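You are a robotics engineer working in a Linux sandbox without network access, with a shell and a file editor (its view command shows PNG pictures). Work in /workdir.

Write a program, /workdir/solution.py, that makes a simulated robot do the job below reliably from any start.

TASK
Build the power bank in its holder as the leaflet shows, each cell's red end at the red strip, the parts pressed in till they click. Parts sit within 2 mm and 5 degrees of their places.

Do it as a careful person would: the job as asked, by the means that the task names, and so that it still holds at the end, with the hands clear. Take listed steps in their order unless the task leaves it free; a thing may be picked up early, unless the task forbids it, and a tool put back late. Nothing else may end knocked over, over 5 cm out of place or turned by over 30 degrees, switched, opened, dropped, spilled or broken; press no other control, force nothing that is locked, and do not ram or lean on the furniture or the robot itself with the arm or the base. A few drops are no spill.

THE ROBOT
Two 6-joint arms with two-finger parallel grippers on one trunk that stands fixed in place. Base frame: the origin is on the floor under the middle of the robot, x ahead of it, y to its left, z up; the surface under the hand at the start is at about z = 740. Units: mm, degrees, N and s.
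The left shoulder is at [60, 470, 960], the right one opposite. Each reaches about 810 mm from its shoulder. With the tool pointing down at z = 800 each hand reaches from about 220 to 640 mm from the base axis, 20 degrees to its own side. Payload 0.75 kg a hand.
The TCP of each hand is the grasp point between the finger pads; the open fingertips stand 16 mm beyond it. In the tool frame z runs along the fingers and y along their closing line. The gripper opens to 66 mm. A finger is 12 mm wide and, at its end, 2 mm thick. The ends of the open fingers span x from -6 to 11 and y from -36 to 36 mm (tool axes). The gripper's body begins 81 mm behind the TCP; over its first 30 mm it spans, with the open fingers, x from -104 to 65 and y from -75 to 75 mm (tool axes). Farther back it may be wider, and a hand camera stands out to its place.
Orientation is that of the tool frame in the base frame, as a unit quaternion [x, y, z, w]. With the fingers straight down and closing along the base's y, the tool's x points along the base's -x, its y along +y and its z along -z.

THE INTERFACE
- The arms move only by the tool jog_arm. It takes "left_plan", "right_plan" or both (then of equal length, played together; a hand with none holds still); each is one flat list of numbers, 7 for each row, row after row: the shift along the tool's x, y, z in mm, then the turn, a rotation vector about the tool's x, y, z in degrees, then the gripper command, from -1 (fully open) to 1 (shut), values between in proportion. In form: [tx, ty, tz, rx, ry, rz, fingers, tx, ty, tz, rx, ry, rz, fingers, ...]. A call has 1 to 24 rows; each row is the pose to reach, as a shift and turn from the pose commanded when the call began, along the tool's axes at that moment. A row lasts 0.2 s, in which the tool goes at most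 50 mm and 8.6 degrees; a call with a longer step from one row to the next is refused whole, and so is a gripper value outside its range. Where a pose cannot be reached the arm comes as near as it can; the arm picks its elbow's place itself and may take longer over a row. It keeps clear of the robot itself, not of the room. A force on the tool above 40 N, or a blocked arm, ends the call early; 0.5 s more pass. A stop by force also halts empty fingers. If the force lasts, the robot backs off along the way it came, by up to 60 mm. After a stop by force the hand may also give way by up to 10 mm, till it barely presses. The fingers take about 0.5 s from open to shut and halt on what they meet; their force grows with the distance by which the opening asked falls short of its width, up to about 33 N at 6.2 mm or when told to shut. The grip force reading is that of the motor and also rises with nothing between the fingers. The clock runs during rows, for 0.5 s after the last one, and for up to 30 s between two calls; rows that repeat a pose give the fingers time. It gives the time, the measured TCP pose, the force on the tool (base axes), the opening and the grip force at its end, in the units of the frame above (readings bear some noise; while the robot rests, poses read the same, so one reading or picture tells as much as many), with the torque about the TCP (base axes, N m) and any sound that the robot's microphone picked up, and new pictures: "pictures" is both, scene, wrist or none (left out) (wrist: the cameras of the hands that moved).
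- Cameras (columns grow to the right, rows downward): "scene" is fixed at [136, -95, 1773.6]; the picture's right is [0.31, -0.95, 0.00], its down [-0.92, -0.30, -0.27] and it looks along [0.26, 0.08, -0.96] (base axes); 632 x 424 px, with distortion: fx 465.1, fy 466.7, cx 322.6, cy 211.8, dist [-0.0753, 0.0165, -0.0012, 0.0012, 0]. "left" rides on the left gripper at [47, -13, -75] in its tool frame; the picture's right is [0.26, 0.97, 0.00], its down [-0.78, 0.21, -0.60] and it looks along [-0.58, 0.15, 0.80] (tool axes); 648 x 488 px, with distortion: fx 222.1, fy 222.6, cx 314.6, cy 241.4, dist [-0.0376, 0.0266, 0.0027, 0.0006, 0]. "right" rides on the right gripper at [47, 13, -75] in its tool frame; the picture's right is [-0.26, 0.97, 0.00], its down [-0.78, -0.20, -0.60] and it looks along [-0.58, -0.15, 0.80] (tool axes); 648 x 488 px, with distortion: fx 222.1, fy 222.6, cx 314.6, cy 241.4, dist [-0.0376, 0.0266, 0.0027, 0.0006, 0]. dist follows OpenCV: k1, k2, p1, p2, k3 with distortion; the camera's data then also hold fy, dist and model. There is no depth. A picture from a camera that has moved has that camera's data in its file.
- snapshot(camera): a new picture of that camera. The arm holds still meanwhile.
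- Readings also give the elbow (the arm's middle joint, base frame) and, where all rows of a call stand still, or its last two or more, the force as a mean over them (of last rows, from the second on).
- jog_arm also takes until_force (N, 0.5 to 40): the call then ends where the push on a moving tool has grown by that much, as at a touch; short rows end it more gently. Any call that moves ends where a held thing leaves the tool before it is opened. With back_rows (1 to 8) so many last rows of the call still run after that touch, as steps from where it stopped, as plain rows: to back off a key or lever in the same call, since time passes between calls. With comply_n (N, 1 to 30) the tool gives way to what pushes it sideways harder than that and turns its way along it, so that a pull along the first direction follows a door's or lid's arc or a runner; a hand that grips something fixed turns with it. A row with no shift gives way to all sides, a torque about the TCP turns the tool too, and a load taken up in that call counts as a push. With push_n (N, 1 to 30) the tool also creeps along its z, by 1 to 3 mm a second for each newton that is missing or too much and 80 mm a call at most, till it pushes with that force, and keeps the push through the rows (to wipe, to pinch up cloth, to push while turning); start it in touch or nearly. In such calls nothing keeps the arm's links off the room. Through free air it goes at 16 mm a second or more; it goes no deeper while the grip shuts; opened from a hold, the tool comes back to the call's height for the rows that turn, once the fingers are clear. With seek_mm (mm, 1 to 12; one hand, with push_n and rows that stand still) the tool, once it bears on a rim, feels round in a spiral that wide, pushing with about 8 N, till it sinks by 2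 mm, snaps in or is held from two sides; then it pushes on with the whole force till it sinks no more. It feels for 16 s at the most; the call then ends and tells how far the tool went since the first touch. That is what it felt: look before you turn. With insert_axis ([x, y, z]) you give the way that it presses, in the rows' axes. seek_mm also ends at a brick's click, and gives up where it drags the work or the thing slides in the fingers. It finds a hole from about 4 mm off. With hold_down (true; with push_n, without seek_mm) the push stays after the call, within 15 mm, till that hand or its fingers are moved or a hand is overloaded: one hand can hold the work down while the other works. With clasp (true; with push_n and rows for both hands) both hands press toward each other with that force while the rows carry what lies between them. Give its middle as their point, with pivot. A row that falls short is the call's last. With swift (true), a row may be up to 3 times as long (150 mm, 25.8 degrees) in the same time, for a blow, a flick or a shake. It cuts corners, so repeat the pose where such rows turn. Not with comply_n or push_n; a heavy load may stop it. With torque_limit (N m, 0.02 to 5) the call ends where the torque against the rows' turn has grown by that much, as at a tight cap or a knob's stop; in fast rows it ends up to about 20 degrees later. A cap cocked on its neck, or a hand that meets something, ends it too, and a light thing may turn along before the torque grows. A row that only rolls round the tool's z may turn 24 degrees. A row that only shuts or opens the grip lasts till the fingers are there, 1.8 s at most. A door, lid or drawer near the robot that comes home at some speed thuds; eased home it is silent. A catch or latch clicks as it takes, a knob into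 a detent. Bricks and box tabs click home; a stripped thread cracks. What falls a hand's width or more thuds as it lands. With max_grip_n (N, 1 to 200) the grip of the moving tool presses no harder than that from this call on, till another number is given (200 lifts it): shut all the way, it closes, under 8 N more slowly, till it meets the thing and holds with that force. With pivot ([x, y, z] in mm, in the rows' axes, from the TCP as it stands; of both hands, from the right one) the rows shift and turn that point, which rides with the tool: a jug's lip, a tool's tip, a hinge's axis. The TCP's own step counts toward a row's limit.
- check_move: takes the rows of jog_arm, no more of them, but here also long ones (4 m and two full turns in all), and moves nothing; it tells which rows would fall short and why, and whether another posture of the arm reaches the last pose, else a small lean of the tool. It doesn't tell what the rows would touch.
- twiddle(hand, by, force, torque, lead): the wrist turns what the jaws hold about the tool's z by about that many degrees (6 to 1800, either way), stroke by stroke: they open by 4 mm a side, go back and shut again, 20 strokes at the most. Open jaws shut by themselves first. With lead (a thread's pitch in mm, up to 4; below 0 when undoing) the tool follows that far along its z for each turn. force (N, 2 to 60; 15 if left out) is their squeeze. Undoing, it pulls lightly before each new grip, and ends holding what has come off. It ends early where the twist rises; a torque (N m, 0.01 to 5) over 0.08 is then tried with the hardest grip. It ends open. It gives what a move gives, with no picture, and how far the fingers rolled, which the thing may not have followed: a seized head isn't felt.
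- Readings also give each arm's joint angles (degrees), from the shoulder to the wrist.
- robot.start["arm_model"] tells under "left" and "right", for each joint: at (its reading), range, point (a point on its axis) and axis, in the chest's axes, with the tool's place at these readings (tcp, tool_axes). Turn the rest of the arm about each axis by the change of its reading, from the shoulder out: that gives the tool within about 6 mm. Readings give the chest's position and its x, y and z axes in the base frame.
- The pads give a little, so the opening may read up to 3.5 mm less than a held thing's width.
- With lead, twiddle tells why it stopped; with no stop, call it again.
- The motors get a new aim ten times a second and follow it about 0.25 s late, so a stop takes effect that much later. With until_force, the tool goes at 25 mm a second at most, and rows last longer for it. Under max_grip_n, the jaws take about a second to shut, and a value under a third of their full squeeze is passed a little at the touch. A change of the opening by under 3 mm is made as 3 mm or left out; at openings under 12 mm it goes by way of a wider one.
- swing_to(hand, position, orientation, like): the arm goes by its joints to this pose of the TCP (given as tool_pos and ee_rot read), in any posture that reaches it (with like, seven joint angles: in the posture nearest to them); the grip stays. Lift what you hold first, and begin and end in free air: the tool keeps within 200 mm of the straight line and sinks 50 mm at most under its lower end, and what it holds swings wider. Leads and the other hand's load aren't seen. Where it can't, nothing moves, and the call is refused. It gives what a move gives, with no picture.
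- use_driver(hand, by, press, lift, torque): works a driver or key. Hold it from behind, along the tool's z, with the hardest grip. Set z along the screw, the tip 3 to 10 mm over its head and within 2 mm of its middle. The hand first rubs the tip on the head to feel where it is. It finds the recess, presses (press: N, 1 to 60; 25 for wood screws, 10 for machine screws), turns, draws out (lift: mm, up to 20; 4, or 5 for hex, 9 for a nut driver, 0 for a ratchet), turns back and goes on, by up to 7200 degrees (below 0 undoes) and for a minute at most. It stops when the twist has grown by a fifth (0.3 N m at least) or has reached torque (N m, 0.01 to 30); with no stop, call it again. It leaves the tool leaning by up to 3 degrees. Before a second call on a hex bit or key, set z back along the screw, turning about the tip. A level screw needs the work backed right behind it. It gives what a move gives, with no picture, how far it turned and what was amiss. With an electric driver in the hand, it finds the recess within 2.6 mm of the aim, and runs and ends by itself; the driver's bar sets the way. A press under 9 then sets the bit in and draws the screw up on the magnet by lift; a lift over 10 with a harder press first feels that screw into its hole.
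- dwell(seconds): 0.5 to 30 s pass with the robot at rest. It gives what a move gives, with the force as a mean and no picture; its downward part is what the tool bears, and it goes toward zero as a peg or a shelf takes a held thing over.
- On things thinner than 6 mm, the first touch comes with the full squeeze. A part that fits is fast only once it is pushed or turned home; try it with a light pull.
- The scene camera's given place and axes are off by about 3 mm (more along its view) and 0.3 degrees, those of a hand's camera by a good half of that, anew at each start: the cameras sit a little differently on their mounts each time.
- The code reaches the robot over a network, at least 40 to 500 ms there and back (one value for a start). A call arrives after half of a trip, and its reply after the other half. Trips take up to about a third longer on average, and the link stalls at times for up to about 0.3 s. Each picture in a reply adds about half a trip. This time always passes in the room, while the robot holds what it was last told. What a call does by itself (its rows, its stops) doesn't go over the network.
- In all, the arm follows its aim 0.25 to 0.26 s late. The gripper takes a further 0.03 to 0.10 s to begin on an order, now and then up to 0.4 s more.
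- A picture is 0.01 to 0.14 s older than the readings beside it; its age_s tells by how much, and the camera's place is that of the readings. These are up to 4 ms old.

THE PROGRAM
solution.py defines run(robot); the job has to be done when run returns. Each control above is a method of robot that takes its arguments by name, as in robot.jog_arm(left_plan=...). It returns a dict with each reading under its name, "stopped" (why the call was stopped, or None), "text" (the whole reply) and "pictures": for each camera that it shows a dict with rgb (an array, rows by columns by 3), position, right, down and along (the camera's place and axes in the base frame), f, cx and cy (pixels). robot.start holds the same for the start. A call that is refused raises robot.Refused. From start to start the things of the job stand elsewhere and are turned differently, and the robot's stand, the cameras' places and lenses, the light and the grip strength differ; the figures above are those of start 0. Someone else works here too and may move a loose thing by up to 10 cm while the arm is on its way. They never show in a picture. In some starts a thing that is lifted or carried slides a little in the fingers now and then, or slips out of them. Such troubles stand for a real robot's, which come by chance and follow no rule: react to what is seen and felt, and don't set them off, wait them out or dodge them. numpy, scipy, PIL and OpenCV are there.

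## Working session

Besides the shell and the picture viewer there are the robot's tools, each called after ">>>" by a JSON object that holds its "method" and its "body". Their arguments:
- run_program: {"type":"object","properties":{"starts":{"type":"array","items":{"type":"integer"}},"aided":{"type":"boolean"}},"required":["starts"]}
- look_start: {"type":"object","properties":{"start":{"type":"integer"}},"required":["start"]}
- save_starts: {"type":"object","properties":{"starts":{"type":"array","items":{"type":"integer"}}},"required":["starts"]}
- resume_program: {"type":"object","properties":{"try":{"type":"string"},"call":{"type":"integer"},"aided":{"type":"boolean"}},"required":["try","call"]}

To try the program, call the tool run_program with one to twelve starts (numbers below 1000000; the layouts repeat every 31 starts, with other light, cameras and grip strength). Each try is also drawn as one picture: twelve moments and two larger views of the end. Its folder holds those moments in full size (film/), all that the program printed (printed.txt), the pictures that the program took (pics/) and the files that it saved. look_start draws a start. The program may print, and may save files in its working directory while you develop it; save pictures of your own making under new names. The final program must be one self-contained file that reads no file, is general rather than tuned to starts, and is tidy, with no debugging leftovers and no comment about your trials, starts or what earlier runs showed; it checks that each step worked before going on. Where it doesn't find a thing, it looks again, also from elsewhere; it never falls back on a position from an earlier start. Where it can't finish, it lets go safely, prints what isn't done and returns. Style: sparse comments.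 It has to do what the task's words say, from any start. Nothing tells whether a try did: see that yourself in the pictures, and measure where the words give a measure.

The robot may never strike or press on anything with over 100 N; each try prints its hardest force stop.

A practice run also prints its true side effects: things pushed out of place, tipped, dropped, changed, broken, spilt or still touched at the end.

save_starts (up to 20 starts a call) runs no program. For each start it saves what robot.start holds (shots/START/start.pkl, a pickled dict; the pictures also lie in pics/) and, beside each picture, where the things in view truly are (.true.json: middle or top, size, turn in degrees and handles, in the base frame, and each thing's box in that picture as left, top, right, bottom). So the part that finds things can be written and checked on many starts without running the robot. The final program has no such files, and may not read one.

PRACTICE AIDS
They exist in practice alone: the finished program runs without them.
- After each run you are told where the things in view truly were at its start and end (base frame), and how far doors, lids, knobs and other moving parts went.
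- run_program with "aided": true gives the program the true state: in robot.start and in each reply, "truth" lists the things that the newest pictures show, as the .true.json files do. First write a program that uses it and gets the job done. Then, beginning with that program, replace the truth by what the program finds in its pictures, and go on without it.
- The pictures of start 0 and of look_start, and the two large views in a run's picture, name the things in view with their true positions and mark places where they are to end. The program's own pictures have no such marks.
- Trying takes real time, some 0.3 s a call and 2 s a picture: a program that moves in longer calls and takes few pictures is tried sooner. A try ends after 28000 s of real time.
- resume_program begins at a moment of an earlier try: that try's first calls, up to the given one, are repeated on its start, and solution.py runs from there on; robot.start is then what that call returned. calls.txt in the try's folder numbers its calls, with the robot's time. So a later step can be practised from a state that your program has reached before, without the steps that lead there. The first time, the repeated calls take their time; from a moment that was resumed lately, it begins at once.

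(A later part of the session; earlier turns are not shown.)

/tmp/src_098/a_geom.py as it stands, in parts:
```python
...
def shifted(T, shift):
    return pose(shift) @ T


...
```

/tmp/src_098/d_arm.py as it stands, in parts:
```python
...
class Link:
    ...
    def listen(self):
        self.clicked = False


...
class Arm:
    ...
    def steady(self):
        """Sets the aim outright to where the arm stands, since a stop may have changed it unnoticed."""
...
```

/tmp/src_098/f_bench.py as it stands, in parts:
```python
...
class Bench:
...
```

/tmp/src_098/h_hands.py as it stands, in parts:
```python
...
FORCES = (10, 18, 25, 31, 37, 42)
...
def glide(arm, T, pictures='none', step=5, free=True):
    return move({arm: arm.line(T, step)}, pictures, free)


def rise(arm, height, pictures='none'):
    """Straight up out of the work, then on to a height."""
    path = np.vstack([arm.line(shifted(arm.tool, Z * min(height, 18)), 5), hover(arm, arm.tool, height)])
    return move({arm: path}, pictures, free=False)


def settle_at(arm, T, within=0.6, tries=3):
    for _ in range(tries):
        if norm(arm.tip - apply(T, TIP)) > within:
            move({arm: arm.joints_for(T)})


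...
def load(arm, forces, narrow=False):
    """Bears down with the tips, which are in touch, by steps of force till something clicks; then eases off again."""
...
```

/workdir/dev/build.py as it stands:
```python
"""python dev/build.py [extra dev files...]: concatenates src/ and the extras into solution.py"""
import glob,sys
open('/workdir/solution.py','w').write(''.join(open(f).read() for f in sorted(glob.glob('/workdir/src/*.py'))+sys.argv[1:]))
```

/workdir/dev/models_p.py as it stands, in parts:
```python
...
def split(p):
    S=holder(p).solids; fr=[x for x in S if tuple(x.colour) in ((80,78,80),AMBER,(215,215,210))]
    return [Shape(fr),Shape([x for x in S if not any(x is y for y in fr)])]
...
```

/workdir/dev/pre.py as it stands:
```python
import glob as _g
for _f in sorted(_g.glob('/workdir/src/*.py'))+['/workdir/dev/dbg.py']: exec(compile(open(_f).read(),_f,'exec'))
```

>>> {"method": "run_program", "body": {"starts": [1015,1016,1017,1018,1019,1020]}}

```text
start 1015: the program ran to its end; ended at 1763 s after 764 calls; force stops 3, the hardest at 46 N; side effects: none; picture: runs/100_start1015/film.png
truly, at the start (base frame, mm): red contact strip middle [599.0, 194.0, 754.0], turned -92.0 degrees; white contact strip middle [553.0, 195.0, 754.0], turned -92.0 degrees; protection board middle [564.0, -208.0, 754.0], turned -73.0 degrees; round cell middle [295.0, 318.0, 749.0], turned 144.0 degrees; round cell middle [376.0, 200.0, 755.0], turned 88.0 degrees; round cell middle [345.0, 139.0, 755.0], turned -170.0 degrees; round cell middle [490.0, 293.0, 753.0], turned 114.0 degrees; round cell middle [474.0, 198.0, 755.0], turned -92.0 degrees; round cell middle [515.0, 142.0, 755.0], turned -160.0 degrees; charger board middle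 [563.0, -295.0, 759.0], turned -77.0 degrees; charge gauge middle [326.0, -271.0, 745.0], turned -42.0 degrees; power button middle [490.0, -268.0, 750.0], turned 140.0 degrees; torch module middle [304.0, -215.0, 745.0], turned -137.0 degrees; upper shell middle [358.0, -15.0, 767.0], turned -112.0 degrees; thumb nut middle [400.0, 345.0, 758.0], turned -90.0 degrees; parts board middle [481.0, 197.0, 746.0], turned -92.0 degrees
truly, at the end (base frame, mm): upper shell middle [485.0, -35.0, 773.0], turned -90.0 degrees; thumb nut middle [400.0, 495.0, 758.0], turned -90.0 degrees; thumb nut middle [400.0, 445.0, 758.0], turned -90.0 degrees; rubber cushion middle [448.0, 495.0, 755.0], turned -90.0 degrees; rubber cushion middle [448.0, 445.0, 755.0], turned -90.0 degrees; thumb nut middle [400.0, 395.0, 758.0], turned -90.0 degrees; stop peg middle [492.0, 495.0, 760.0], turned -90.0 degrees; stop peg middle [492.0, 445.0, 760.0], turned -90.0 degrees; rubber cushion middle [448.0, 395.0, 755.0], turned -90.0 degrees; stop peg middle [492.0, 395.0, 760.0], turned -90.0 degrees; thumb nut middle [400.0, 345.0, 758.0], turned -90.0 degrees; parts board middle [490.0, 420.0, 748.0], turned -90.0 degrees; rubber cushion middle [448.0, 345.0, 755.0], turned -90.0 degrees; cross bar middle [535.0, 420.0, 759.0], turned 0.0 degrees; stop peg middle [492.0, 345.0, 760.0], turned -90.0 degrees; cross bar middle [579.0, 420.0, 759.0], turned 0.0 degrees
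The power bank is built.

start 1016: the program ran to its end; ended at 1548 s after 634 calls; force stops 0; side effects: none; picture: runs/100_start1016/film.png
truly, at the start (base frame, mm): red contact strip middle [628.0, 300.0, 754.0], turned -90.0 degrees; white contact strip middle [582.0, 300.0, 754.0], turned -90.0 degrees; protection board middle [606.0, -150.0, 754.0], turned -105.0 degrees; round cell middle [320.0, 461.0, 749.0], turned -46.0 degrees; round cell middle [333.0, 264.0, 749.0], turned -167.0 degrees; round cell middle [417.0, 156.0, 749.0], turned 68.0 degrees; round cell middle [503.0, 354.0, 755.0], turned -90.0 degrees; round cell middle [503.0, 300.0, 755.0], turned -90.0 degrees; round cell middle [503.0, 246.0, 755.0], turned 90.0 degrees; charger board middle [558.0, -223.0, 759.0], turned -109.0 degrees; charge gauge middle [408.0, -209.0, 751.0], turned 165.0 degrees; power button middle [343.0, -99.0, 744.0], turned -41.0 degrees; torch module middle [499.0, -232.0, 751.0], turned 165.0 degrees; upper shell middle [402.0, 65.0, 767.0], turned -90.0 degrees; thumb nut middle [450.0, 445.0, 758.0], turned -90.0 degrees; parts board middle [510.0, 300.0, 746.0], turned -90.0 degrees
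truly, at the end (base frame, mm): upper shell middle [534.0, 65.0, 773.0], turned -90.0 degrees; thumb nut middle [450.0, 495.0, 758.0], turned -90.0 degrees; thumb nut middle [450.0, 445.0, 758.0], turned -90.0 degrees; thumb nut middle [450.0, 545.0, 758.0], turned -90.0 degrees; rubber cushion middle [498.0, 495.0, 755.0], turned -90.0 degrees; rubber cushion middle [498.0, 445.0, 755.0], turned -90.0 degrees; rubber cushion middle [498.0, 545.0, 755.0], turned -90.0 degrees; stop peg middle [542.0, 495.0, 760.0], turned -90.0 degrees; stop peg middle [542.0, 445.0, 760.0], turned -90.0 degrees; stop peg middle [542.0, 545.0, 760.0], turned -90.0 degrees; rubber cushion middle [498.0, 595.0, 755.0], turned -90.0 degrees; parts board middle [540.0, 520.0, 748.0], turned -90.0 degrees; stop peg middle [542.0, 595.0, 760.0], turned -90.0 degrees; cross bar middle [585.0, 520.0, 759.0], turned 0.0 degrees; parts board middle [508.0, 300.0, 746.0], turned -90.0 degrees; cross bar middle [629.0, 520.0, 759.0], turned 0.0 degrees
The power bank is built.

start 1017: the program ran to its end; ended at 1978 s after 785 calls; force stops 1, the hardest at 40 N; side effects: none; picture: runs/100_start1017/film.png
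truly, at the start (base frame, mm): red contact strip middle [628.0, 350.0, 754.0], turned -90.0 degrees; white contact strip middle [582.0, 350.0, 754.0], turned -90.0 degrees; protection board middle [585.0, -98.0, 754.0], turned -92.0 degrees; round cell middle [326.0, 438.0, 749.0], turned -23.0 degrees; round cell middle [364.0, 358.0, 755.0], turned -120.0 degrees; round cell middle [330.0, 268.0, 752.0], turned 108.0 degrees; round cell middle [513.0, 446.0, 753.0], turned -124.0 degrees; round cell middle [503.0, 350.0, 755.0], turned -90.0 degrees; round cell middle [373.0, 187.0, 749.0], turned -135.0 degrees; charger board middle [555.0, -180.0, 759.0], turned -96.0 degrees; charge gauge middle [629.0, 98.0, 745.0], turned 36.0 degrees; power button middle [552.0, -71.0, 750.0], turned 177.0 degrees; torch module middle [437.0, -9.0, 745.0], turned 179.0 degrees; upper shell middle [357.0, 80.0, 767.0], turned -80.0 degrees; parts board middle [510.0, 350.0, 746.0], turned -90.0 degrees; thumb nut middle [450.0, 495.0, 758.0], turned -90.0 degrees
truly, at the end (base frame, mm): upper shell middle [534.0, 115.0, 773.0], turned -90.0 degrees; thumb nut middle [450.0, 495.0, 758.0], turned -90.0 degrees; thumb nut middle [450.0, 545.0, 758.0], turned -90.0 degrees; thumb nut middle [450.0, 595.0, 758.0], turned -90.0 degrees; thumb nut middle [450.0, 645.0, 758.0], turned -90.0 degrees; parts board middle [507.0, 350.0, 746.0], turned -90.0 degrees; parts board middle [540.0, 570.0, 748.0], turned -90.0 degrees; cross bar middle [585.0, 570.0, 759.0], turned 0.0 degrees; cross bar middle [629.0, 570.0, 759.0], turned 0.0 degrees; clamp base middle [525.0, 795.0, 770.0], turned -90.0 degrees; parts board middle [512.0, -131.0, 747.0], turned -92.0 degrees;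 lower shell middle [535.0, 115.0, 762.0], turned -90.0 degrees
The power bank is built.

start 1018: the program ran to its end; ended at 1727 s after 687 calls; force stops 3, the hardest at 44 N; side effects: none; picture: runs/100_start1018/film.png
truly, at the start (base frame, mm): red contact strip middle [597.0, 251.0, 754.0], turned -90.0 degrees; white contact strip middle [551.0, 251.0, 754.0], turned -90.0 degrees; protection board middle [556.0, -163.0, 754.0], turned -86.0 degrees; round cell middle [313.0, 306.0, 753.0], turned 88.0 degrees; round cell middle [316.0, 247.0, 753.0], turned 81.0 degrees; round cell middle [433.0, 136.0, 749.0], turned 142.0 degrees; round cell middle [472.0, 306.0, 755.0], turned -90.0 degrees; round cell middle [472.0, 252.0, 755.0], turned -90.0 degrees; round cell middle [482.0, 196.0, 757.0], turned 106.0 degrees; charger board middle [534.0, -248.0, 759.0], turned -90.0 degrees; charge gauge middle [347.0, -217.0, 745.0], turned -97.0 degrees; power button middle [584.0, 100.0, 744.0], turned -166.0 degrees; torch module middle [297.0, -301.0, 745.0], turned 131.0 degrees; upper shell middle [351.0, 6.0, 767.0], turned -75.0 degrees; lower shell middle [485.0, 15.0, 762.0], turned -90.0 degrees; parts board middle [486.0, -203.0, 747.0], turned -86.0 degrees
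truly, at the end (base frame, mm): upper shell middle [485.0, 15.0, 773.0], turned -90.0 degrees; thumb nut middle [400.0, 495.0, 758.0], turned -90.0 degrees; thumb nut middle [400.0, 445.0, 758.0], turned -90.0 degrees; thumb nut middle [400.0, 545.0, 758.0], turned -90.0 degrees; thumb nut middle [400.0, 395.0, 758.0], turned -90.0 degrees; rubber cushion middle [448.0, 495.0, 755.0], turned -90.0 degrees; rubber cushion middle [448.0, 445.0, 755.0], turned -90.0 degrees; stop peg middle [492.0, 495.0, 760.0], turned -90.0 degrees; stop peg middle [492.0, 445.0, 760.0], turned -90.0 degrees; rubber cushion middle [448.0, 545.0, 755.0], turned -90.0 degrees; rubber cushion middle [448.0, 395.0, 755.0], turned -90.0 degrees; stop peg middle [492.0, 545.0, 760.0], turned -90.0 degrees; stop peg middle [492.0, 395.0, 760.0], turned -90.0 degrees; parts board middle [490.0, 470.0, 748.0], turned -90.0 degrees; cross bar middle [535.0, 470.0, 759.0], turned 0.0 degrees; cross bar middle [579.0, 470.0, 759.0], turned 0.0 degrees
The power bank is built.

start 1019: the program ran to its end; ended at 2059 s after 797 calls; force stops 0; side effects: none; picture: runs/100_start1019/film.png
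truly, at the start (base frame, mm): red contact strip middle [614.0, 206.0, 754.0], turned -91.0 degrees; white contact strip middle [568.0, 207.0, 754.0], turned -91.0 degrees; protection board middle [568.0, -249.0, 754.0], turned -103.0 degrees; round cell middle [308.0, 230.0, 749.0], turned -11.0 degrees; round cell middle [444.0, 206.0, 755.0], turned 18.0 degrees; round cell middle [284.0, 96.0, 749.0], turned 40.0 degrees; round cell middle [460.0, 271.0, 755.0], turned 152.0 degrees; round cell middle [489.0, 209.0, 755.0], turned -91.0 degrees; round cell middle [468.0, 98.0, 749.0], turned 62.0 degrees; charger board middle [523.0, -324.0, 759.0], turned -107.0 degrees; charge gauge middle [389.0, -278.0, 751.0], turned -168.0 degrees; power button middle [652.0, -74.0, 744.0], turned -40.0 degrees; torch module middle [635.0, -200.0, 745.0], turned -176.0 degrees; upper shell middle [342.0, 8.0, 767.0], turned -94.0 degrees; thumb nut middle [450.0, 345.0, 758.0], turned -90.0 degrees; lower shell middle [535.0, -35.0, 762.0], turned -90.0 degrees
truly, at the end (base frame, mm): upper shell middle [535.0, -35.0, 773.0], turned -90.0 degrees; thumb nut middle [450.0, 445.0, 758.0], turned -90.0 degrees; thumb nut middle [450.0, 495.0, 758.0], turned -90.0 degrees; thumb nut middle [450.0, 395.0, 758.0], turned -90.0 degrees; rubber cushion middle [498.0, 445.0, 755.0], turned -90.0 degrees; rubber cushion middle [498.0, 495.0, 755.0], turned -90.0 degrees; thumb nut middle [450.0, 345.0, 758.0], turned -90.0 degrees; rubber cushion middle [498.0, 395.0, 755.0], turned -90.0 degrees; stop peg middle [542.0, 445.0, 760.0], turned -90.0 degrees; stop peg middle [542.0, 495.0, 760.0], turned -90.0 degrees; stop peg middle [542.0, 395.0, 760.0], turned -90.0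 degrees; rubber cushion middle [498.0, 345.0, 755.0], turned -90.0 degrees; parts board middle [540.0, 420.0, 748.0], turned -90.0 degrees; stop peg middle [542.0, 345.0, 760.0], turned -90.0 degrees; cross bar middle [585.0, 420.0, 759.0], turned 0.0 degrees; clamp base middle [525.0, 645.0, 770.0], turned -90.0 degrees
The power bank is built.

start 1020: the program ran to its end; ended at 1533 s after 617 calls; force stops 0; side effects: none; picture: runs/100_start1020/film.png
truly, at the start (base frame, mm): red contact strip middle [602.0, 194.0, 754.0], turned -86.0 degrees; white contact strip middle [556.0, 191.0, 754.0], turned -86.0 degrees; protection board middle [521.0, -251.0, 754.0], turned -90.0 degrees; round cell middle [280.0, 271.0, 749.0], turned -177.0 degrees; round cell middle [363.0, 177.0, 755.0], turned 94.0 degrees; round cell middle [281.0, 162.0, 749.0], turned 163.0 degrees; round cell middle [431.0, 245.0, 755.0], turned -168.0 degrees; round cell middle [545.0, 158.0, 755.0], turned 2.0 degrees; round cell middle [374.0, 9.0, 749.0], turned 176.0 degrees; charger board middle [494.0, -334.0, 759.0], turned -94.0 degrees; charge gauge middle [408.0, -103.0, 745.0], turned 54.0 degrees; power button middle [326.0, -177.0, 744.0], turned -148.0 degrees; torch module middle [582.0, -160.0, 745.0], turned -75.0 degrees; upper shell middle [300.0, -46.0, 767.0], turned -86.0 degrees; parts board middle [300.0, -46.0, 756.0], turned -84.0 degrees; thumb nut middle [400.0, 345.0, 758.0], turned -90.0 degrees
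truly, at the end (base frame, mm): upper shell middle [484.0, -34.0, 774.0], turned -90.0 degrees; thumb nut middle [400.0, 495.0, 758.0], turned -90.0 degrees; thumb nut middle [400.0, 445.0, 758.0], turned -90.0 degrees; rubber cushion middle [448.0, 445.0, 755.0], turned -90.0 degrees; thumb nut middle [400.0, 395.0, 758.0], turned -90.0 degrees; stop peg middle [492.0, 495.0, 760.0], turned -90.0 degrees; stop peg middle [492.0, 445.0, 760.0], turned -90.0 degrees; rubber cushion middle [448.0, 395.0, 755.0], turned -90.0 degrees; stop peg middle [492.0, 395.0, 760.0], turned -90.0 degrees; thumb nut middle [400.0, 345.0, 758.0], turned -90.0 degrees; parts board middle [490.0, 420.0, 748.0], turned -90.0 degrees; rubber cushion middle [448.0, 345.0, 755.0], turned -90.0 degrees; cross bar middle [535.0, 420.0, 759.0], turned 0.0 degrees; stop peg middle [492.0, 345.0, 760.0], turned -90.0 degrees; cross bar middle [579.0, 420.0, 759.0], turned 0.0 degrees; parts board middle [449.0, -286.0, 747.0], turned -90.0 degrees
The power bank is built, but a part in it has come loose.
```

```bash
cd /workdir; ls runs/100_start1020 runs/100_start1020/film; ls runs/100_start1020/pics | tail -30; tail -75 runs/100_start1020/calls.txt | tr '\n' ';'; cat dev/r1.py dev/rec.py | head -80
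```

```text
runs/100_start1020:
calls.txt
film
film.png
pics
printed.txt
solution.py

runs/100_start1020/film:
00_0s.png
01_50s.png
02_98s.png
03_173s.png
04_243s.png
05_341s.png
06_534s.png
07_739s.png
08_968s.png
09_1134s.png
10_1330s.png
11_1533s.png
641_right.json
641_right.png
642_left.json
642_left.png
642_right.json
642_right.png
643_left.json
643_left.png
643_right.json
643_right.png
644_left.json
644_left.png
644_right.json
644_right.png
645_left.json
645_left.png
645_right.json
645_right.png
646_left.json
646_left.png
646_right.json
646_right.png
649_left.json
649_left.png
653_right.json
653_right.png
662_right.json
662_right.png
663_right.json
663_right.png
543 1329.8 s jog_arm;544 1332.2 s jog_arm;545 1336.8 s jog_arm;546 1343.3 s jog_arm;547 1348.9 s jog_arm;548 1351.4 s jog_arm;549 1354.6 s jog_arm;550 1356.7 s jog_arm;551 1358.1 s jog_arm;552 1359.8 s jog_arm;553 1361.4 s jog_arm;554 1363.7 s jog_arm;555 1369.9 s jog_arm;556 1375.7 s jog_arm;557 1378.4 s jog_arm;558 1380.9 s jog_arm;559 1383.1 s jog_arm;560 1384.2 s jog_arm;561 1389.5 s jog_arm;562 1390.4 s jog_arm;563 1392.8 s jog_arm;564 1395.2 s jog_arm;565 1396.1 s swing_to;566 1397.7 s jog_arm;567 1400.0 s jog_arm;568 1401.4 s jog_arm;569 1402.7 s jog_arm;570 1404.1 s jog_arm;571 1406.2 s jog_arm;572 1407.6 s jog_arm;573 1408.8 s jog_arm;574 1411.1 s jog_arm;575 1413.4 s jog_arm;576 1416.8 s jog_arm;577 1420.8 s jog_arm;578 1425.5 s jog_arm;579 1428.2 s jog_arm;580 1430.5 s jog_arm;581 1432.4 s jog_arm;582 1434.4 s jog_arm;583 1436.7 s jog_arm;584 1440.4 s jog_arm;585 1446.3 s jog_arm;586 1449.4 s jog_arm;587 1452.7 s jog_arm;588 1455.3 s jog_arm;589 1458.5 s jog_arm;590 1461.7 s jog_arm;591 1465.9 s jog_arm;592 1470.5 s jog_arm;593 1475.7 s jog_arm;594 1481.6 s jog_arm;595 1487.3 s jog_arm;596 1489.4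 s jog_arm;597 1491.5 s jog_arm;598 1492.8 s jog_arm;599 1494.1 s jog_arm;600 1495.4 s jog_arm;601 1497.4 s jog_arm;602 1498.9 s jog_arm;603 1502.7 s jog_arm;604 1505.0 s jog_arm;605 1508.1 s jog_arm;606 1511.3 s jog_arm;607 1513.6 s jog_arm;608 1515.8 s jog_arm;609 1517.1 s jog_arm;610 1518.5 s jog_arm;611 1519.8 s jog_arm;612 1521.0 s jog_arm;613 1523.3 s jog_arm;614 1524.2 s swing_to;615 1526.6 s jog_arm;616 1527.5 s swing_to;617 1532.5 s jog_arm;_run=run
def run(robot):
    robot=Rec(robot); VERB[0]=CFG.get('v',2); LOUD[0]=CFG.get('loud',0)
    try: _run(robot)
    except Exception: crash()
    finally: finish()


import pickle, time, os, copy, glob
np.set_printoptions(precision=2, suppress=True, linewidth=200)
LOG = []; STATES = {}; BENCH = []; BASE = [0]
def calls(): return BASE[0] + len(LOG) - 1
def light(r):
    r = dict(r, pictures={c: dict(p, rgb=None) for c, p in r.get('pictures', {}).items()}, text='')
    if 'truth' in r: r['truth'] = [{k: t[k] for k in ('name', 'centre', 'yaw', 'tilt', 'foot_top_z')} for t in r['truth']]
    return r
class Rec:
    def __init__(s, r): s.r = r; s.start = r.start; s.Refused = r.Refused; LOG.append(('start', {}, r.start))
    def __getattr__(s, n):
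        def f(**k):
            if BENCH: STATES[calls()] = state(BENCH[0])
            x = getattr(s.r, n)(**k)
            if n != 'check_move': LOG.append((n, k, light(x)))
            return x
        return f
def dump(**k):
    if BENCH: STATES[calls()] = state(BENCH[0])
    pickle.dump(STATES, open('states.pkl', 'wb'))
    pickle.dump(dict(k, log=LOG, base=BASE[0]), open('log.pkl', 'wb'))
def state(b):
    return dict(calls=calls(), clicks=b.link.clicks, holder=b.holder.T, shell=b.shell.T, sight=[(s[0].side, *s[1:]) for s in b.sightings], parts=[(p.name, p.T, p.seated) for p in b.parts], sided=[len(p.symmetries) < len(p.kind.symmetries) for p in b.parts],
              arms=[dict({k: copy.deepcopy(v) for k, v in a.__dict__.items() if k not in ('reply', 'link', 'held')}, held=b.parts.index(a.held) if a.held in b.parts else None) for a in b.arms])
def restore(b, st):
    b.holder.T = st['holder']; b.shell.T = st.get('shell', st['holder']); b.sightings = [(b.arms[s[0] == 'right'], *s[1:]) for s in st['sight']]
    b.parts = [Part(n, T) for n, T, _ in st['parts']]
    for p, (_, _, s) in zip(b.parts, st['parts']): p.seated = s
    b.link.clicks = st.get('clicks', sum(p.seated and not p.kind.thin for p in b.parts))
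    for p, s in zip(b.parts, st.get('sided', [])): p.symmetries = p.symmetries[::1 + s]
    for a, d in zip(b.arms, st['arms']): a.__dict__.update(copy.deepcopy(d)); a.held = None if d['held'] is None else b.parts[d['held']]
def resumed(robot, run, call):
    b = Bench(robot); d = glob.glob('/workdir/runs/%03d_*' % run if isinstance(run, int) else '/workdir/runs/' + run)[0]
    st = pickle.load(open(d + '/states.pkl', 'rb'))[call] if isinstance(call, int) else pickle.load(open(d + '/' + call + '.pkl', 'rb'))
    restore(b, st); BASE[0] = st['calls']; return b
```

View /workdir/runs/100_start1020/film.png

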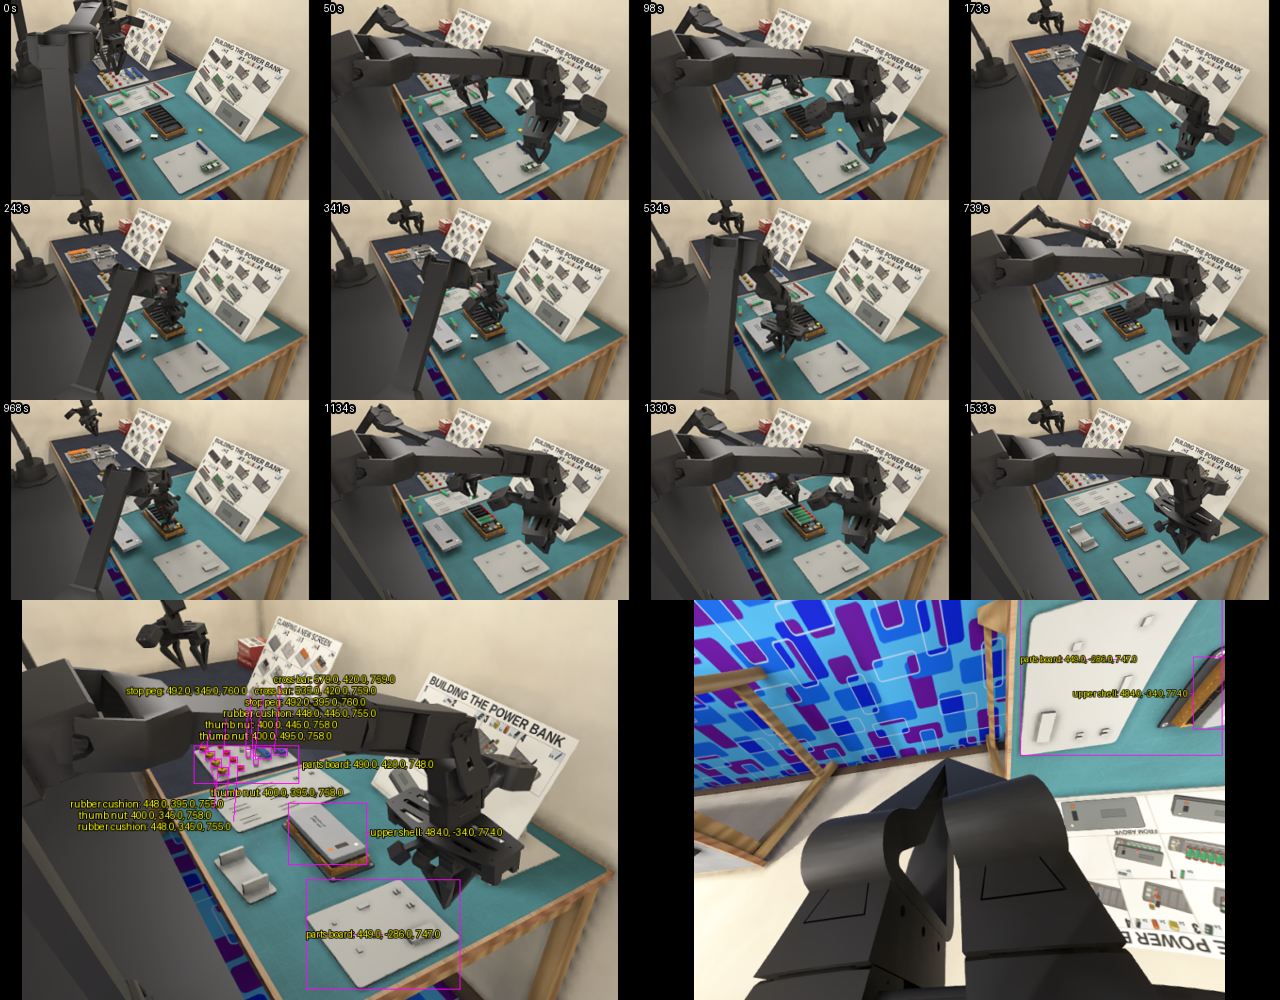

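```bash
cd /workdir && ls runs/100_start1020/pics/*.png | tail -32 | xargs -n1 basename | tr '\n' ' '; cat runs/100_start1020/pics/663_right.json | head -c 600; python - <<'EOF'
from PIL import Image, ImageDraw
import glob
fs=sorted(glob.glob('/workdir/runs/100_start1020/pics/*.png'))
fs=[f for f in fs if f.split('/')[-1][:3] in ('645','646','649','653','662','663')]+fs[-26:-22]
W=Image.new('RGB',(4*486,3*366))
for k,f in enumerate(fs[:12]):
    im=Image.open(f).resize((486,366)); ImageDraw.Draw(im).text((5,5),f.split('/')[-1],fill='red'); W.paste(im,(k%4*486,k//4*366))
W.save('/tmp/v.png')
EOF
cat > solution.py <<'EOF'
def run(robot):
    r = robot.start
    print({k: r[k] for k in r if k in ('t', 'heard', 'stopped', 'right_tool_pos', 'right_wrist_force', 'left_tool_pos', 'left_wrist_force')})
    for t in r.get('truth', []):
        if t['centre'][1] < 100: print(t['name'], t['centre'], t['yaw'], t['tilt'], t['foot_top_z'])
EOF
```

```text
604_left.png 609_left.png 612_left.png 613_left.png 615_left.png 617_left.png 621_left.png 632_left.png 633_left.png 634_right.png 635_left.png 635_right.png 639_left.png 639_right.png 640_left.png 640_right.png 641_left.png 641_right.png 642_left.png 642_right.png 643_left.png 643_right.png 644_left.png 644_right.png 645_left.png 645_right.png 646_left.png 646_right.png 649_left.png 653_right.png 662_right.png 663_right.png {"position": [432.0, -70.3, 877.0], "right": [-0.4552, 0.8801, 0.1349], "down": [0.6257, 0.2084, 0.7518], "along": [0.6335, 0.4266, -0.6455], "f": 222.1, "cx": 314.6, "cy": 241.4, "fy": 222.6, "dist": [-0.0376, 0.0266, 0.0027, 0.0006, 0], "model": "radial", "age_s": 0.08}
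```

View /tmp/v.png

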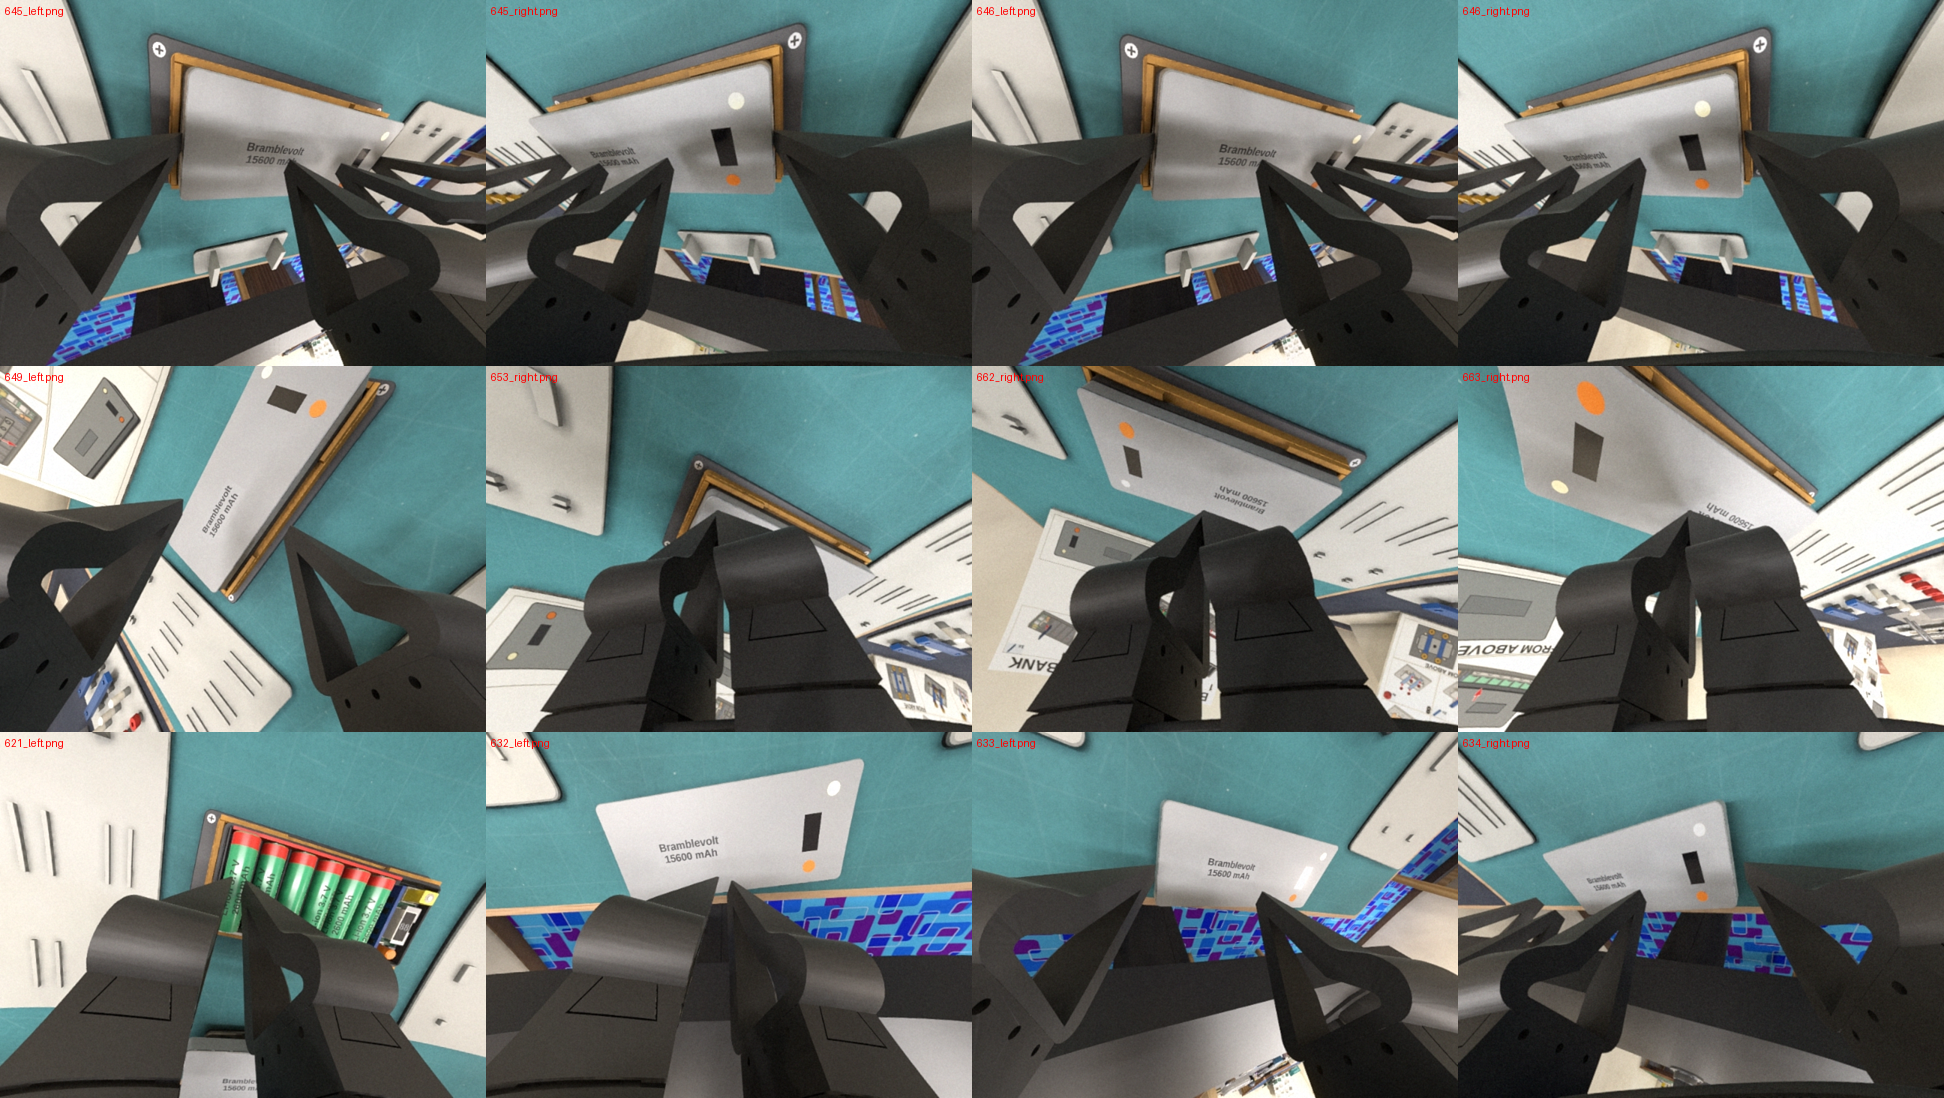

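>>> {"method": "resume_program", "body": {"try": "100_start1020", "call": 611, "aided": true}}

```text
start 1020: the program ran to its end; ended at 1520 s after 0 calls; force stops 0; side effects: pb lid is still touched; picture: runs/101_start1020/film.png
truly, at the start (base frame, mm): red contact strip middle [602.0, 194.0, 754.0], turned -86.0 degrees; white contact strip middle [556.0, 191.0, 754.0], turned -86.0 degrees; protection board middle [521.0, -251.0, 754.0], turned -90.0 degrees; round cell middle [280.0, 271.0, 749.0], turned -177.0 degrees; round cell middle [363.0, 177.0, 755.0], turned 94.0 degrees; round cell middle [281.0, 162.0, 749.0], turned 163.0 degrees; round cell middle [431.0, 245.0, 755.0], turned -168.0 degrees; round cell middle [545.0, 158.0, 755.0], turned 2.0 degrees; round cell middle [374.0, 9.0, 749.0], turned 176.0 degrees; charger board middle [494.0, -334.0, 759.0], turned -94.0 degrees; charge gauge middle [408.0, -103.0, 745.0], turned 54.0 degrees; power button middle [326.0, -177.0, 744.0], turned -148.0 degrees; torch module middle [582.0, -160.0, 745.0], turned -75.0 degrees; upper shell middle [300.0, -46.0, 767.0], turned -86.0 degrees; parts board middle [300.0, -46.0, 756.0], turned -84.0 degrees; thumb nut middle [400.0, 345.0, 758.0], turned -90.0 degrees
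truly, at the end (base frame, mm): red contact strip middle [518.0, -14.0, 767.0], turned -90.0 degrees; white contact strip middle [450.0, -14.0, 765.0], turned -90.0 degrees; protection board middle [484.0, -84.0, 767.0], turned 0.0 degrees; round cell middle [484.0, 41.0, 766.0], turned -90.0 degrees; round cell middle [484.0, -25.0, 767.0], turned -89.0 degrees; round cell middle [484.0, 19.0, 767.0], turned -90.0 degrees; round cell middle [484.0, -3.0, 767.0], turned 89.0 degrees; round cell middle [484.0, -47.0, 768.0], turned -93.0 degrees; round cell middle [484.0, -69.0, 768.0], turned -91.0 degrees; charge gauge middle [484.0, -99.0, 769.0], turned -90.0 degrees; power button middle [459.0, -99.0, 768.0], turned -177.0 degrees; torch module middle [510.0, -110.0, 769.0], turned -90.0 degrees; upper shell middle [484.0, -34.0, 773.0], turned -90.0 degrees; lower shell middle [485.0, -35.0, 762.0], turned -90.0 degrees; parts board middle [300.0, -46.0, 756.0], turned -84.0 degrees; parts board middle [485.0, 186.0, 746.0], turned -86.0 degrees
{'stopped': None, 't': 1519.8, 'left_tool_pos': [391.7, 471.7, 997.5], 'left_wrist_force': [1.6, -0.5, -0.1], 'right_tool_pos': [483.2, -32.8, 800.4], 'right_wrist_force': [1.4, 1.5, 25.4], 'heard': 'snap'}
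red contact strip [518.0, -14.0, 767.0] -90.0 2 [758.0, 777.0]
white contact strip [450.0, -14.0, 765.0] -90.0 2 [756.0, 775.0]
protection board [484.0, -84.0, 767.0] 0.0 2 [758.0, 777.0]
round cell [484.0, 41.0, 766.0] -90.0 40 [753.0, 780.0]
round cell [484.0, -25.0, 767.0] -89.0 13 [755.0, 779.0]
round cell [484.0, 19.0, 767.0] -90.0 26 [754.0, 780.0]
round cell [484.0, -3.0, 767.0] 89.0 159 [754.0, 780.0]
round cell [484.0, -47.0, 768.0] -93.0 50 [754.0, 781.0]
round cell [484.0, -69.0, 768.0] -91.0 18 [755.0, 780.0]
charger board [484.0, -106.0, 763.0] -89.0 2 [758.0, 768.0]
charge gauge [484.0, -98.0, 769.0] -90.0 2 [760.0, 778.0]
power button [459.0, -99.0, 768.0] -177.0 2 [760.0, 777.0]
torch module [510.0, -110.0, 769.0] -90.0 2 [761.0, 776.0]
upper shell [484.0, -34.0, 773.0] -90.0 2 [764.0, 782.0]
lower shell [485.0, -35.0, 762.0] -90.0 2 [754.0, 770.0]
parts board [300.0, -46.0, 756.0] -84.0 0 [740.0, 771.0]
```

>>> {"method": "resume_program", "body": {"try": "100_start1020", "call": 613, "aided": true}}

```text
start 1020: the program ran to its end; ended at 1523 s after 0 calls; force stops 0; side effects: none; picture: runs/102_start1020/film.png
truly, at the start (base frame, mm): red contact strip middle [602.0, 194.0, 754.0], turned -86.0 degrees; white contact strip middle [556.0, 191.0, 754.0], turned -86.0 degrees; protection board middle [521.0, -251.0, 754.0], turned -90.0 degrees; round cell middle [280.0, 271.0, 749.0], turned -177.0 degrees; round cell middle [363.0, 177.0, 755.0], turned 94.0 degrees; round cell middle [281.0, 162.0, 749.0], turned 163.0 degrees; round cell middle [431.0, 245.0, 755.0], turned -168.0 degrees; round cell middle [545.0, 158.0, 755.0], turned 2.0 degrees; round cell middle [374.0, 9.0, 749.0], turned 176.0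 degrees; charger board middle [494.0, -334.0, 759.0], turned -94.0 degrees; charge gauge middle [408.0, -103.0, 745.0], turned 54.0 degrees; power button middle [326.0, -177.0, 744.0], turned -148.0 degrees; torch module middle [582.0, -160.0, 745.0], turned -75.0 degrees; upper shell middle [300.0, -46.0, 767.0], turned -86.0 degrees; parts board middle [300.0, -46.0, 756.0], turned -84.0 degrees; thumb nut middle [400.0, 345.0, 758.0], turned -90.0 degrees
truly, at the end (base frame, mm): upper shell middle [484.0, -34.0, 774.0], turned -90.0 degrees; lower shell middle [485.0, -35.0, 762.0], turned -90.0 degrees; parts board middle [300.0, -46.0, 756.0], turned -84.0 degrees; parts board middle [485.0, 186.0, 746.0], turned -86.0 degrees; thumb nut middle [400.0, 495.0, 758.0], turned -90.0 degrees; thumb nut middle [400.0, 445.0, 758.0], turned -90.0 degrees; rubber cushion middle [448.0, 495.0, 755.0], turned -90.0 degrees; thumb nut middle [400.0, 395.0, 758.0], turned -90.0 degrees; rubber cushion middle [448.0, 445.0, 755.0], turned -90.0 degrees; stop peg middle [492.0, 495.0, 760.0], turned -90.0 degrees; stop peg middle [492.0, 445.0, 760.0], turned -90.0 degrees; rubber cushion middle [448.0, 395.0, 755.0], turned -90.0 degrees; parts board middle [449.0, -286.0, 747.0], turned -90.0 degrees; stop peg middle [492.0, 395.0, 760.0], turned -90.0 degrees; thumb nut middle [400.0, 345.0, 758.0], turned -90.0 degrees; parts board middle [490.0, 420.0, 748.0], turned -90.0 degrees
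{'stopped': None, 't': 1523.3, 'left_tool_pos': [391.7, 471.7, 997.6], 'left_wrist_force': [1.4, -0.5, -0.1], 'right_tool_pos': [485.3, -32.8, 819.5], 'right_wrist_force': [8.4, 7.9, -3.6], 'heard': 'pop'}
upper shell [484.0, -34.0, 774.0] -90.0 0 [767.0, 781.0]
lower shell [485.0, -35.0, 762.0] -90.0 0 [756.0, 768.0]
parts board [300.0, -46.0, 756.0] -84.0 0 [740.0, 771.0]
parts board [449.0, -286.0, 747.0] -90.0 0 [740.0, 755.0]
```

>>> {"method": "resume_program", "body": {"try": "100_start1020", "call": 595, "aided": true}}

```text
start 1020: the program ran to its end; ended at 1487 s after 0 calls; force stops 0; side effects: none; picture: runs/103_start1020/film.png
truly, at the start (base frame, mm): red contact strip middle [602.0, 194.0, 754.0], turned -86.0 degrees; white contact strip middle [556.0, 191.0, 754.0], turned -86.0 degrees; protection board middle [521.0, -251.0, 754.0], turned -90.0 degrees; round cell middle [280.0, 271.0, 749.0], turned -177.0 degrees; round cell middle [363.0, 177.0, 755.0], turned 94.0 degrees; round cell middle [281.0, 162.0, 749.0], turned 163.0 degrees; round cell middle [431.0, 245.0, 755.0], turned -168.0 degrees; round cell middle [545.0, 158.0, 755.0], turned 2.0 degrees; round cell middle [374.0, 9.0, 749.0], turned 176.0 degrees; charger board middle [494.0, -334.0, 759.0], turned -94.0 degrees; charge gauge middle [408.0, -103.0, 745.0], turned 54.0 degrees; power button middle [326.0, -177.0, 744.0], turned -148.0 degrees; torch module middle [582.0, -160.0, 745.0], turned -75.0 degrees; upper shell middle [300.0, -46.0, 767.0], turned -86.0 degrees; parts board middle [300.0, -46.0, 756.0], turned -84.0 degrees; thumb nut middle [400.0, 345.0, 758.0], turned -90.0 degrees
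truly, at the end (base frame, mm): red contact strip middle [519.0, -14.0, 767.0], turned -90.0 degrees; white contact strip middle [451.0, -15.0, 767.0], turned -90.0 degrees; protection board middle [485.0, -84.0, 767.0], turned 0.0 degrees; round cell middle [485.0, 41.0, 767.0], turned -89.0 degrees; round cell middle [485.0, -26.0, 767.0], turned -90.0 degrees; round cell middle [485.0, 18.0, 767.0], turned -90.0 degrees; round cell middle [485.0, -4.0, 767.0], turned 90.0 degrees; round cell middle [485.0, -48.0, 768.0], turned -91.0 degrees; round cell middle [485.0, -70.0, 768.0], turned -91.0 degrees; charge gauge middle [485.0, -99.0, 768.0], turned -90.0 degrees; power button middle [460.0, -100.0, 768.0], turned -177.0 degrees; torch module middle [511.0, -110.0, 767.0], turned -90.0 degrees; upper shell middle [485.0, -36.0, 774.0], turned -91.0 degrees; lower shell middle [485.0, -35.0, 762.0], turned -90.0 degrees; parts board middle [449.0, -286.0, 747.0], turned -90.0 degrees; parts board middle [300.0, -46.0, 756.0], turned -84.0 degrees
{'stopped': None, 't': 1487.3, 'left_tool_pos': [393.2, 471.1, 997.3], 'left_wrist_force': [6.1, -0.9, 0.8], 'right_tool_pos': [474.9, -161.3, 858.9], 'right_wrist_force': [-10.0, -8.0, 2.1]}
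red contact strip [519.0, -14.0, 767.0] -90.0 0 [758.0, 776.0]
white contact strip [451.0, -15.0, 767.0] -90.0 0 [758.0, 775.0]
protection board [485.0, -84.0, 767.0] 0.0 0 [758.0, 776.0]
round cell [485.0, 41.0, 767.0] -89.0 40 [754.0, 780.0]
round cell [485.0, -26.0, 767.0] -90.0 13 [756.0, 779.0]
round cell [485.0, 18.0, 767.0] -90.0 25 [755.0, 780.0]
round cell [485.0, -4.0, 767.0] 90.0 160 [756.0, 779.0]
round cell [485.0, -48.0, 768.0] -91.0 49 [754.0, 781.0]
round cell [485.0, -70.0, 768.0] -91.0 17 [756.0, 779.0]
charger board [485.0, -107.0, 762.0] -89.0 0 [758.0, 766.0]
charge gauge [485.0, -99.0, 768.0] -90.0 0 [760.0, 777.0]
power button [460.0, -100.0, 768.0] -177.0 0 [760.0, 777.0]
torch module [511.0, -110.0, 767.0] -90.0 0 [760.0, 774.0]
upper shell [485.0, -36.0, 774.0] -91.0 0 [767.0, 781.0]
lower shell [485.0, -35.0, 762.0] -90.0 0 [756.0, 768.0]
parts board [449.0, -286.0, 747.0] -90.0 0 [740.0, 755.0]
```

```bash
cd /workdir && cat > /tmp/probe.py <<'EOF'
def run(robot):
    b = Bench(robot); arm = b.arms[1]; arm.grip = 0
    call = b.link.call
    def spy(control, **k):
        r = call(control, **dict(k, pictures='wrist') if control == 'jog_arm' else k)
        tr = {t['name']: t for t in r.get('truth', [])}
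        print(control, r['right_tool_pos'], r['right_wrist_force'], r.get('heard'), r['stopped'], [(n[:5], tr[n]['centre'], tr[n]['yaw'], tr[n]['tilt'], tr[n]['foot_top_z']) for n in ('upper shell', 'lower shell') if n in tr])
        return r
    b.link.call = spy
    arm.steady(); T = shifted(arm.tool, -Z * 18)
    for k in range(3):
        b.link.listen()
        glide(arm, shifted(T, Z * 4), step=2)
        settle_at(arm, shifted(T, Z * 4), 0.8)
        glide(arm, shifted(T, -Z * 2), step=2, free=False)
        load(arm, FORCES[:5])
        rise(arm, 20)
        print('clicks', b.link.clicks)
        if b.link.clicks > 0: break
EOF
python dev/build.py /tmp/probe.py
```

```text
(no output)
```

>>> {"method": "resume_program", "body": {"try": "100_start1020", "call": 613, "aided": true}}

```text
start 1020: the program ran to its end; ended at 1544 s after 12 calls; force stops 0; side effects: none; picture: runs/104_start1020/film.png
truly, at the start (base frame, mm): red contact strip middle [602.0, 194.0, 754.0], turned -86.0 degrees; white contact strip middle [556.0, 191.0, 754.0], turned -86.0 degrees; protection board middle [521.0, -251.0, 754.0], turned -90.0 degrees; round cell middle [280.0, 271.0, 749.0], turned -177.0 degrees; round cell middle [363.0, 177.0, 755.0], turned 94.0 degrees; round cell middle [281.0, 162.0, 749.0], turned 163.0 degrees; round cell middle [431.0, 245.0, 755.0], turned -168.0 degrees; round cell middle [545.0, 158.0, 755.0], turned 2.0 degrees; round cell middle [374.0, 9.0, 749.0], turned 176.0 degrees; charger board middle [494.0, -334.0, 759.0], turned -94.0 degrees; charge gauge middle [408.0, -103.0, 745.0], turned 54.0 degrees; power button middle [326.0, -177.0, 744.0], turned -148.0 degrees; torch module middle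 [582.0, -160.0, 745.0], turned -75.0 degrees; upper shell middle [300.0, -46.0, 767.0], turned -86.0 degrees; parts board middle [300.0, -46.0, 756.0], turned -84.0 degrees; thumb nut middle [400.0, 345.0, 758.0], turned -90.0 degrees
truly, at the end (base frame, mm): upper shell middle [485.0, -35.0, 773.0], turned -90.0 degrees; lower shell middle [485.0, -35.0, 762.0], turned -90.0 degrees; parts board middle [300.0, -46.0, 756.0], turned -84.0 degrees; parts board middle [485.0, 186.0, 746.0], turned -86.0 degrees; thumb nut middle [400.0, 495.0, 758.0], turned -90.0 degrees; thumb nut middle [400.0, 445.0, 758.0], turned -90.0 degrees; rubber cushion middle [448.0, 495.0, 755.0], turned -90.0 degrees; thumb nut middle [400.0, 395.0, 758.0], turned -90.0 degrees; rubber cushion middle [448.0, 445.0, 755.0], turned -90.0 degrees; stop peg middle [492.0, 495.0, 760.0], turned -90.0 degrees; stop peg middle [492.0, 445.0, 760.0], turned -90.0 degrees; parts board middle [449.0, -286.0, 747.0], turned -90.0 degrees; rubber cushion middle [448.0, 395.0, 755.0], turned -90.0 degrees; stop peg middle [492.0, 395.0, 760.0], turned -90.0 degrees; thumb nut middle [400.0, 345.0, 758.0], turned -90.0 degrees; parts board middle [490.0, 420.0, 748.0], turned -90.0 degrees
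swing_to [485.9, -32.2, 821.8] [7.0, 6.0, 0.5] None None [('upper', [484.0, -34.0, 774.0], -90.0, 0, [767.0, 781.0]), ('lower', [485.0, -35.0, 762.0], -90.0, 0, [756.0, 768.0])]
jog_arm [485.3, -32.0, 806.5] [-0.3, 0.3, 3.6] None None [('upper', [484.0, -34.0, 774.0], -90.0, 0, [767.0, 781.0]), ('lower', [485.0, -35.0, 762.0], -90.0, 0, [756.0, 768.0])]
jog_arm [486.5, -32.7, 810.2] [-1.4, 0.3, -0.5] None None [('upper', [484.0, -34.0, 774.0], -90.0, 0, [767.0, 781.0]), ('lower', [485.0, -35.0, 762.0], -90.0, 0, [756.0, 768.0])]
jog_arm [485.3, -31.5, 807.5] [3.3, 2.4, 3.4] None None [('upper', [484.0, -34.0, 774.0], -90.0, 0, [767.0, 781.0]), ('lower', [485.0, -35.0, 762.0], -90.0, 0, [756.0, 768.0])]
jog_arm [486.2, -31.0, 810.8] [-4.7, -4.6, -3.8] None None [('upper', [484.0, -34.0, 774.0], -90.0, 0, [767.0, 781.0]), ('lower', [485.0, -35.0, 762.0], -90.0, 0, [756.0, 768.0])]
jog_arm [486.7, -32.3, 801.8] [6.8, 6.9, 6.5] None None [('upper', [485.0, -34.0, 774.0], -90.0, 0, [767.0, 781.0]), ('lower', [485.0, -35.0, 762.0], -90.0, 0, [755.0, 768.0])]
jog_arm [486.3, -32.3, 801.4] [3.9, 4.2, 13.5] None None [('upper', [484.0, -34.0, 774.0], -90.0, 1, [765.0, 782.0]), ('lower', [485.0, -35.0, 762.0], -90.0, 1, [754.0, 770.0])]
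jog_arm [485.8, -32.6, 801.1] [10.8, 11.1, 19.2] None None [('upper', [484.0, -35.0, 774.0], -90.0, 2, [765.0, 782.0]), ('lower', [485.0, -35.0, 762.0], -90.0, 2, [754.0, 770.0])]
jog_arm [485.4, -33.1, 800.8] [-3.1, -3.6, 22.3] None None [('upper', [484.0, -35.0, 773.0], -90.0, 2, [765.0, 782.0]), ('lower', [485.0, -35.0, 762.0], -90.0, 2, [754.0, 770.0])]
jog_arm [486.1, -32.9, 799.7] [7.9, 8.2, 27.1] snap None [('upper', [484.0, -35.0, 773.0], -90.0, 2, [764.0, 781.0]), ('lower', [485.0, -35.0, 762.0], -90.0, 2, [754.0, 770.0])]
jog_arm [485.8, -33.6, 800.8] [-5.9, -4.6, 3.5] None None [('upper', [485.0, -35.0, 773.0], -90.0, 0, [766.0, 780.0]), ('lower', [485.0, -35.0, 762.0], -90.0, 0, [755.0, 769.0])]
jog_arm [485.3, -35.4, 816.4] [0.2, 0.5, -6.8] None None [('upper', [485.0, -35.0, 773.0], -90.0, 0, [766.0, 780.0]), ('lower', [485.0, -35.0, 762.0], -90.0, 0, [756.0, 768.0])]
clicks 1
```

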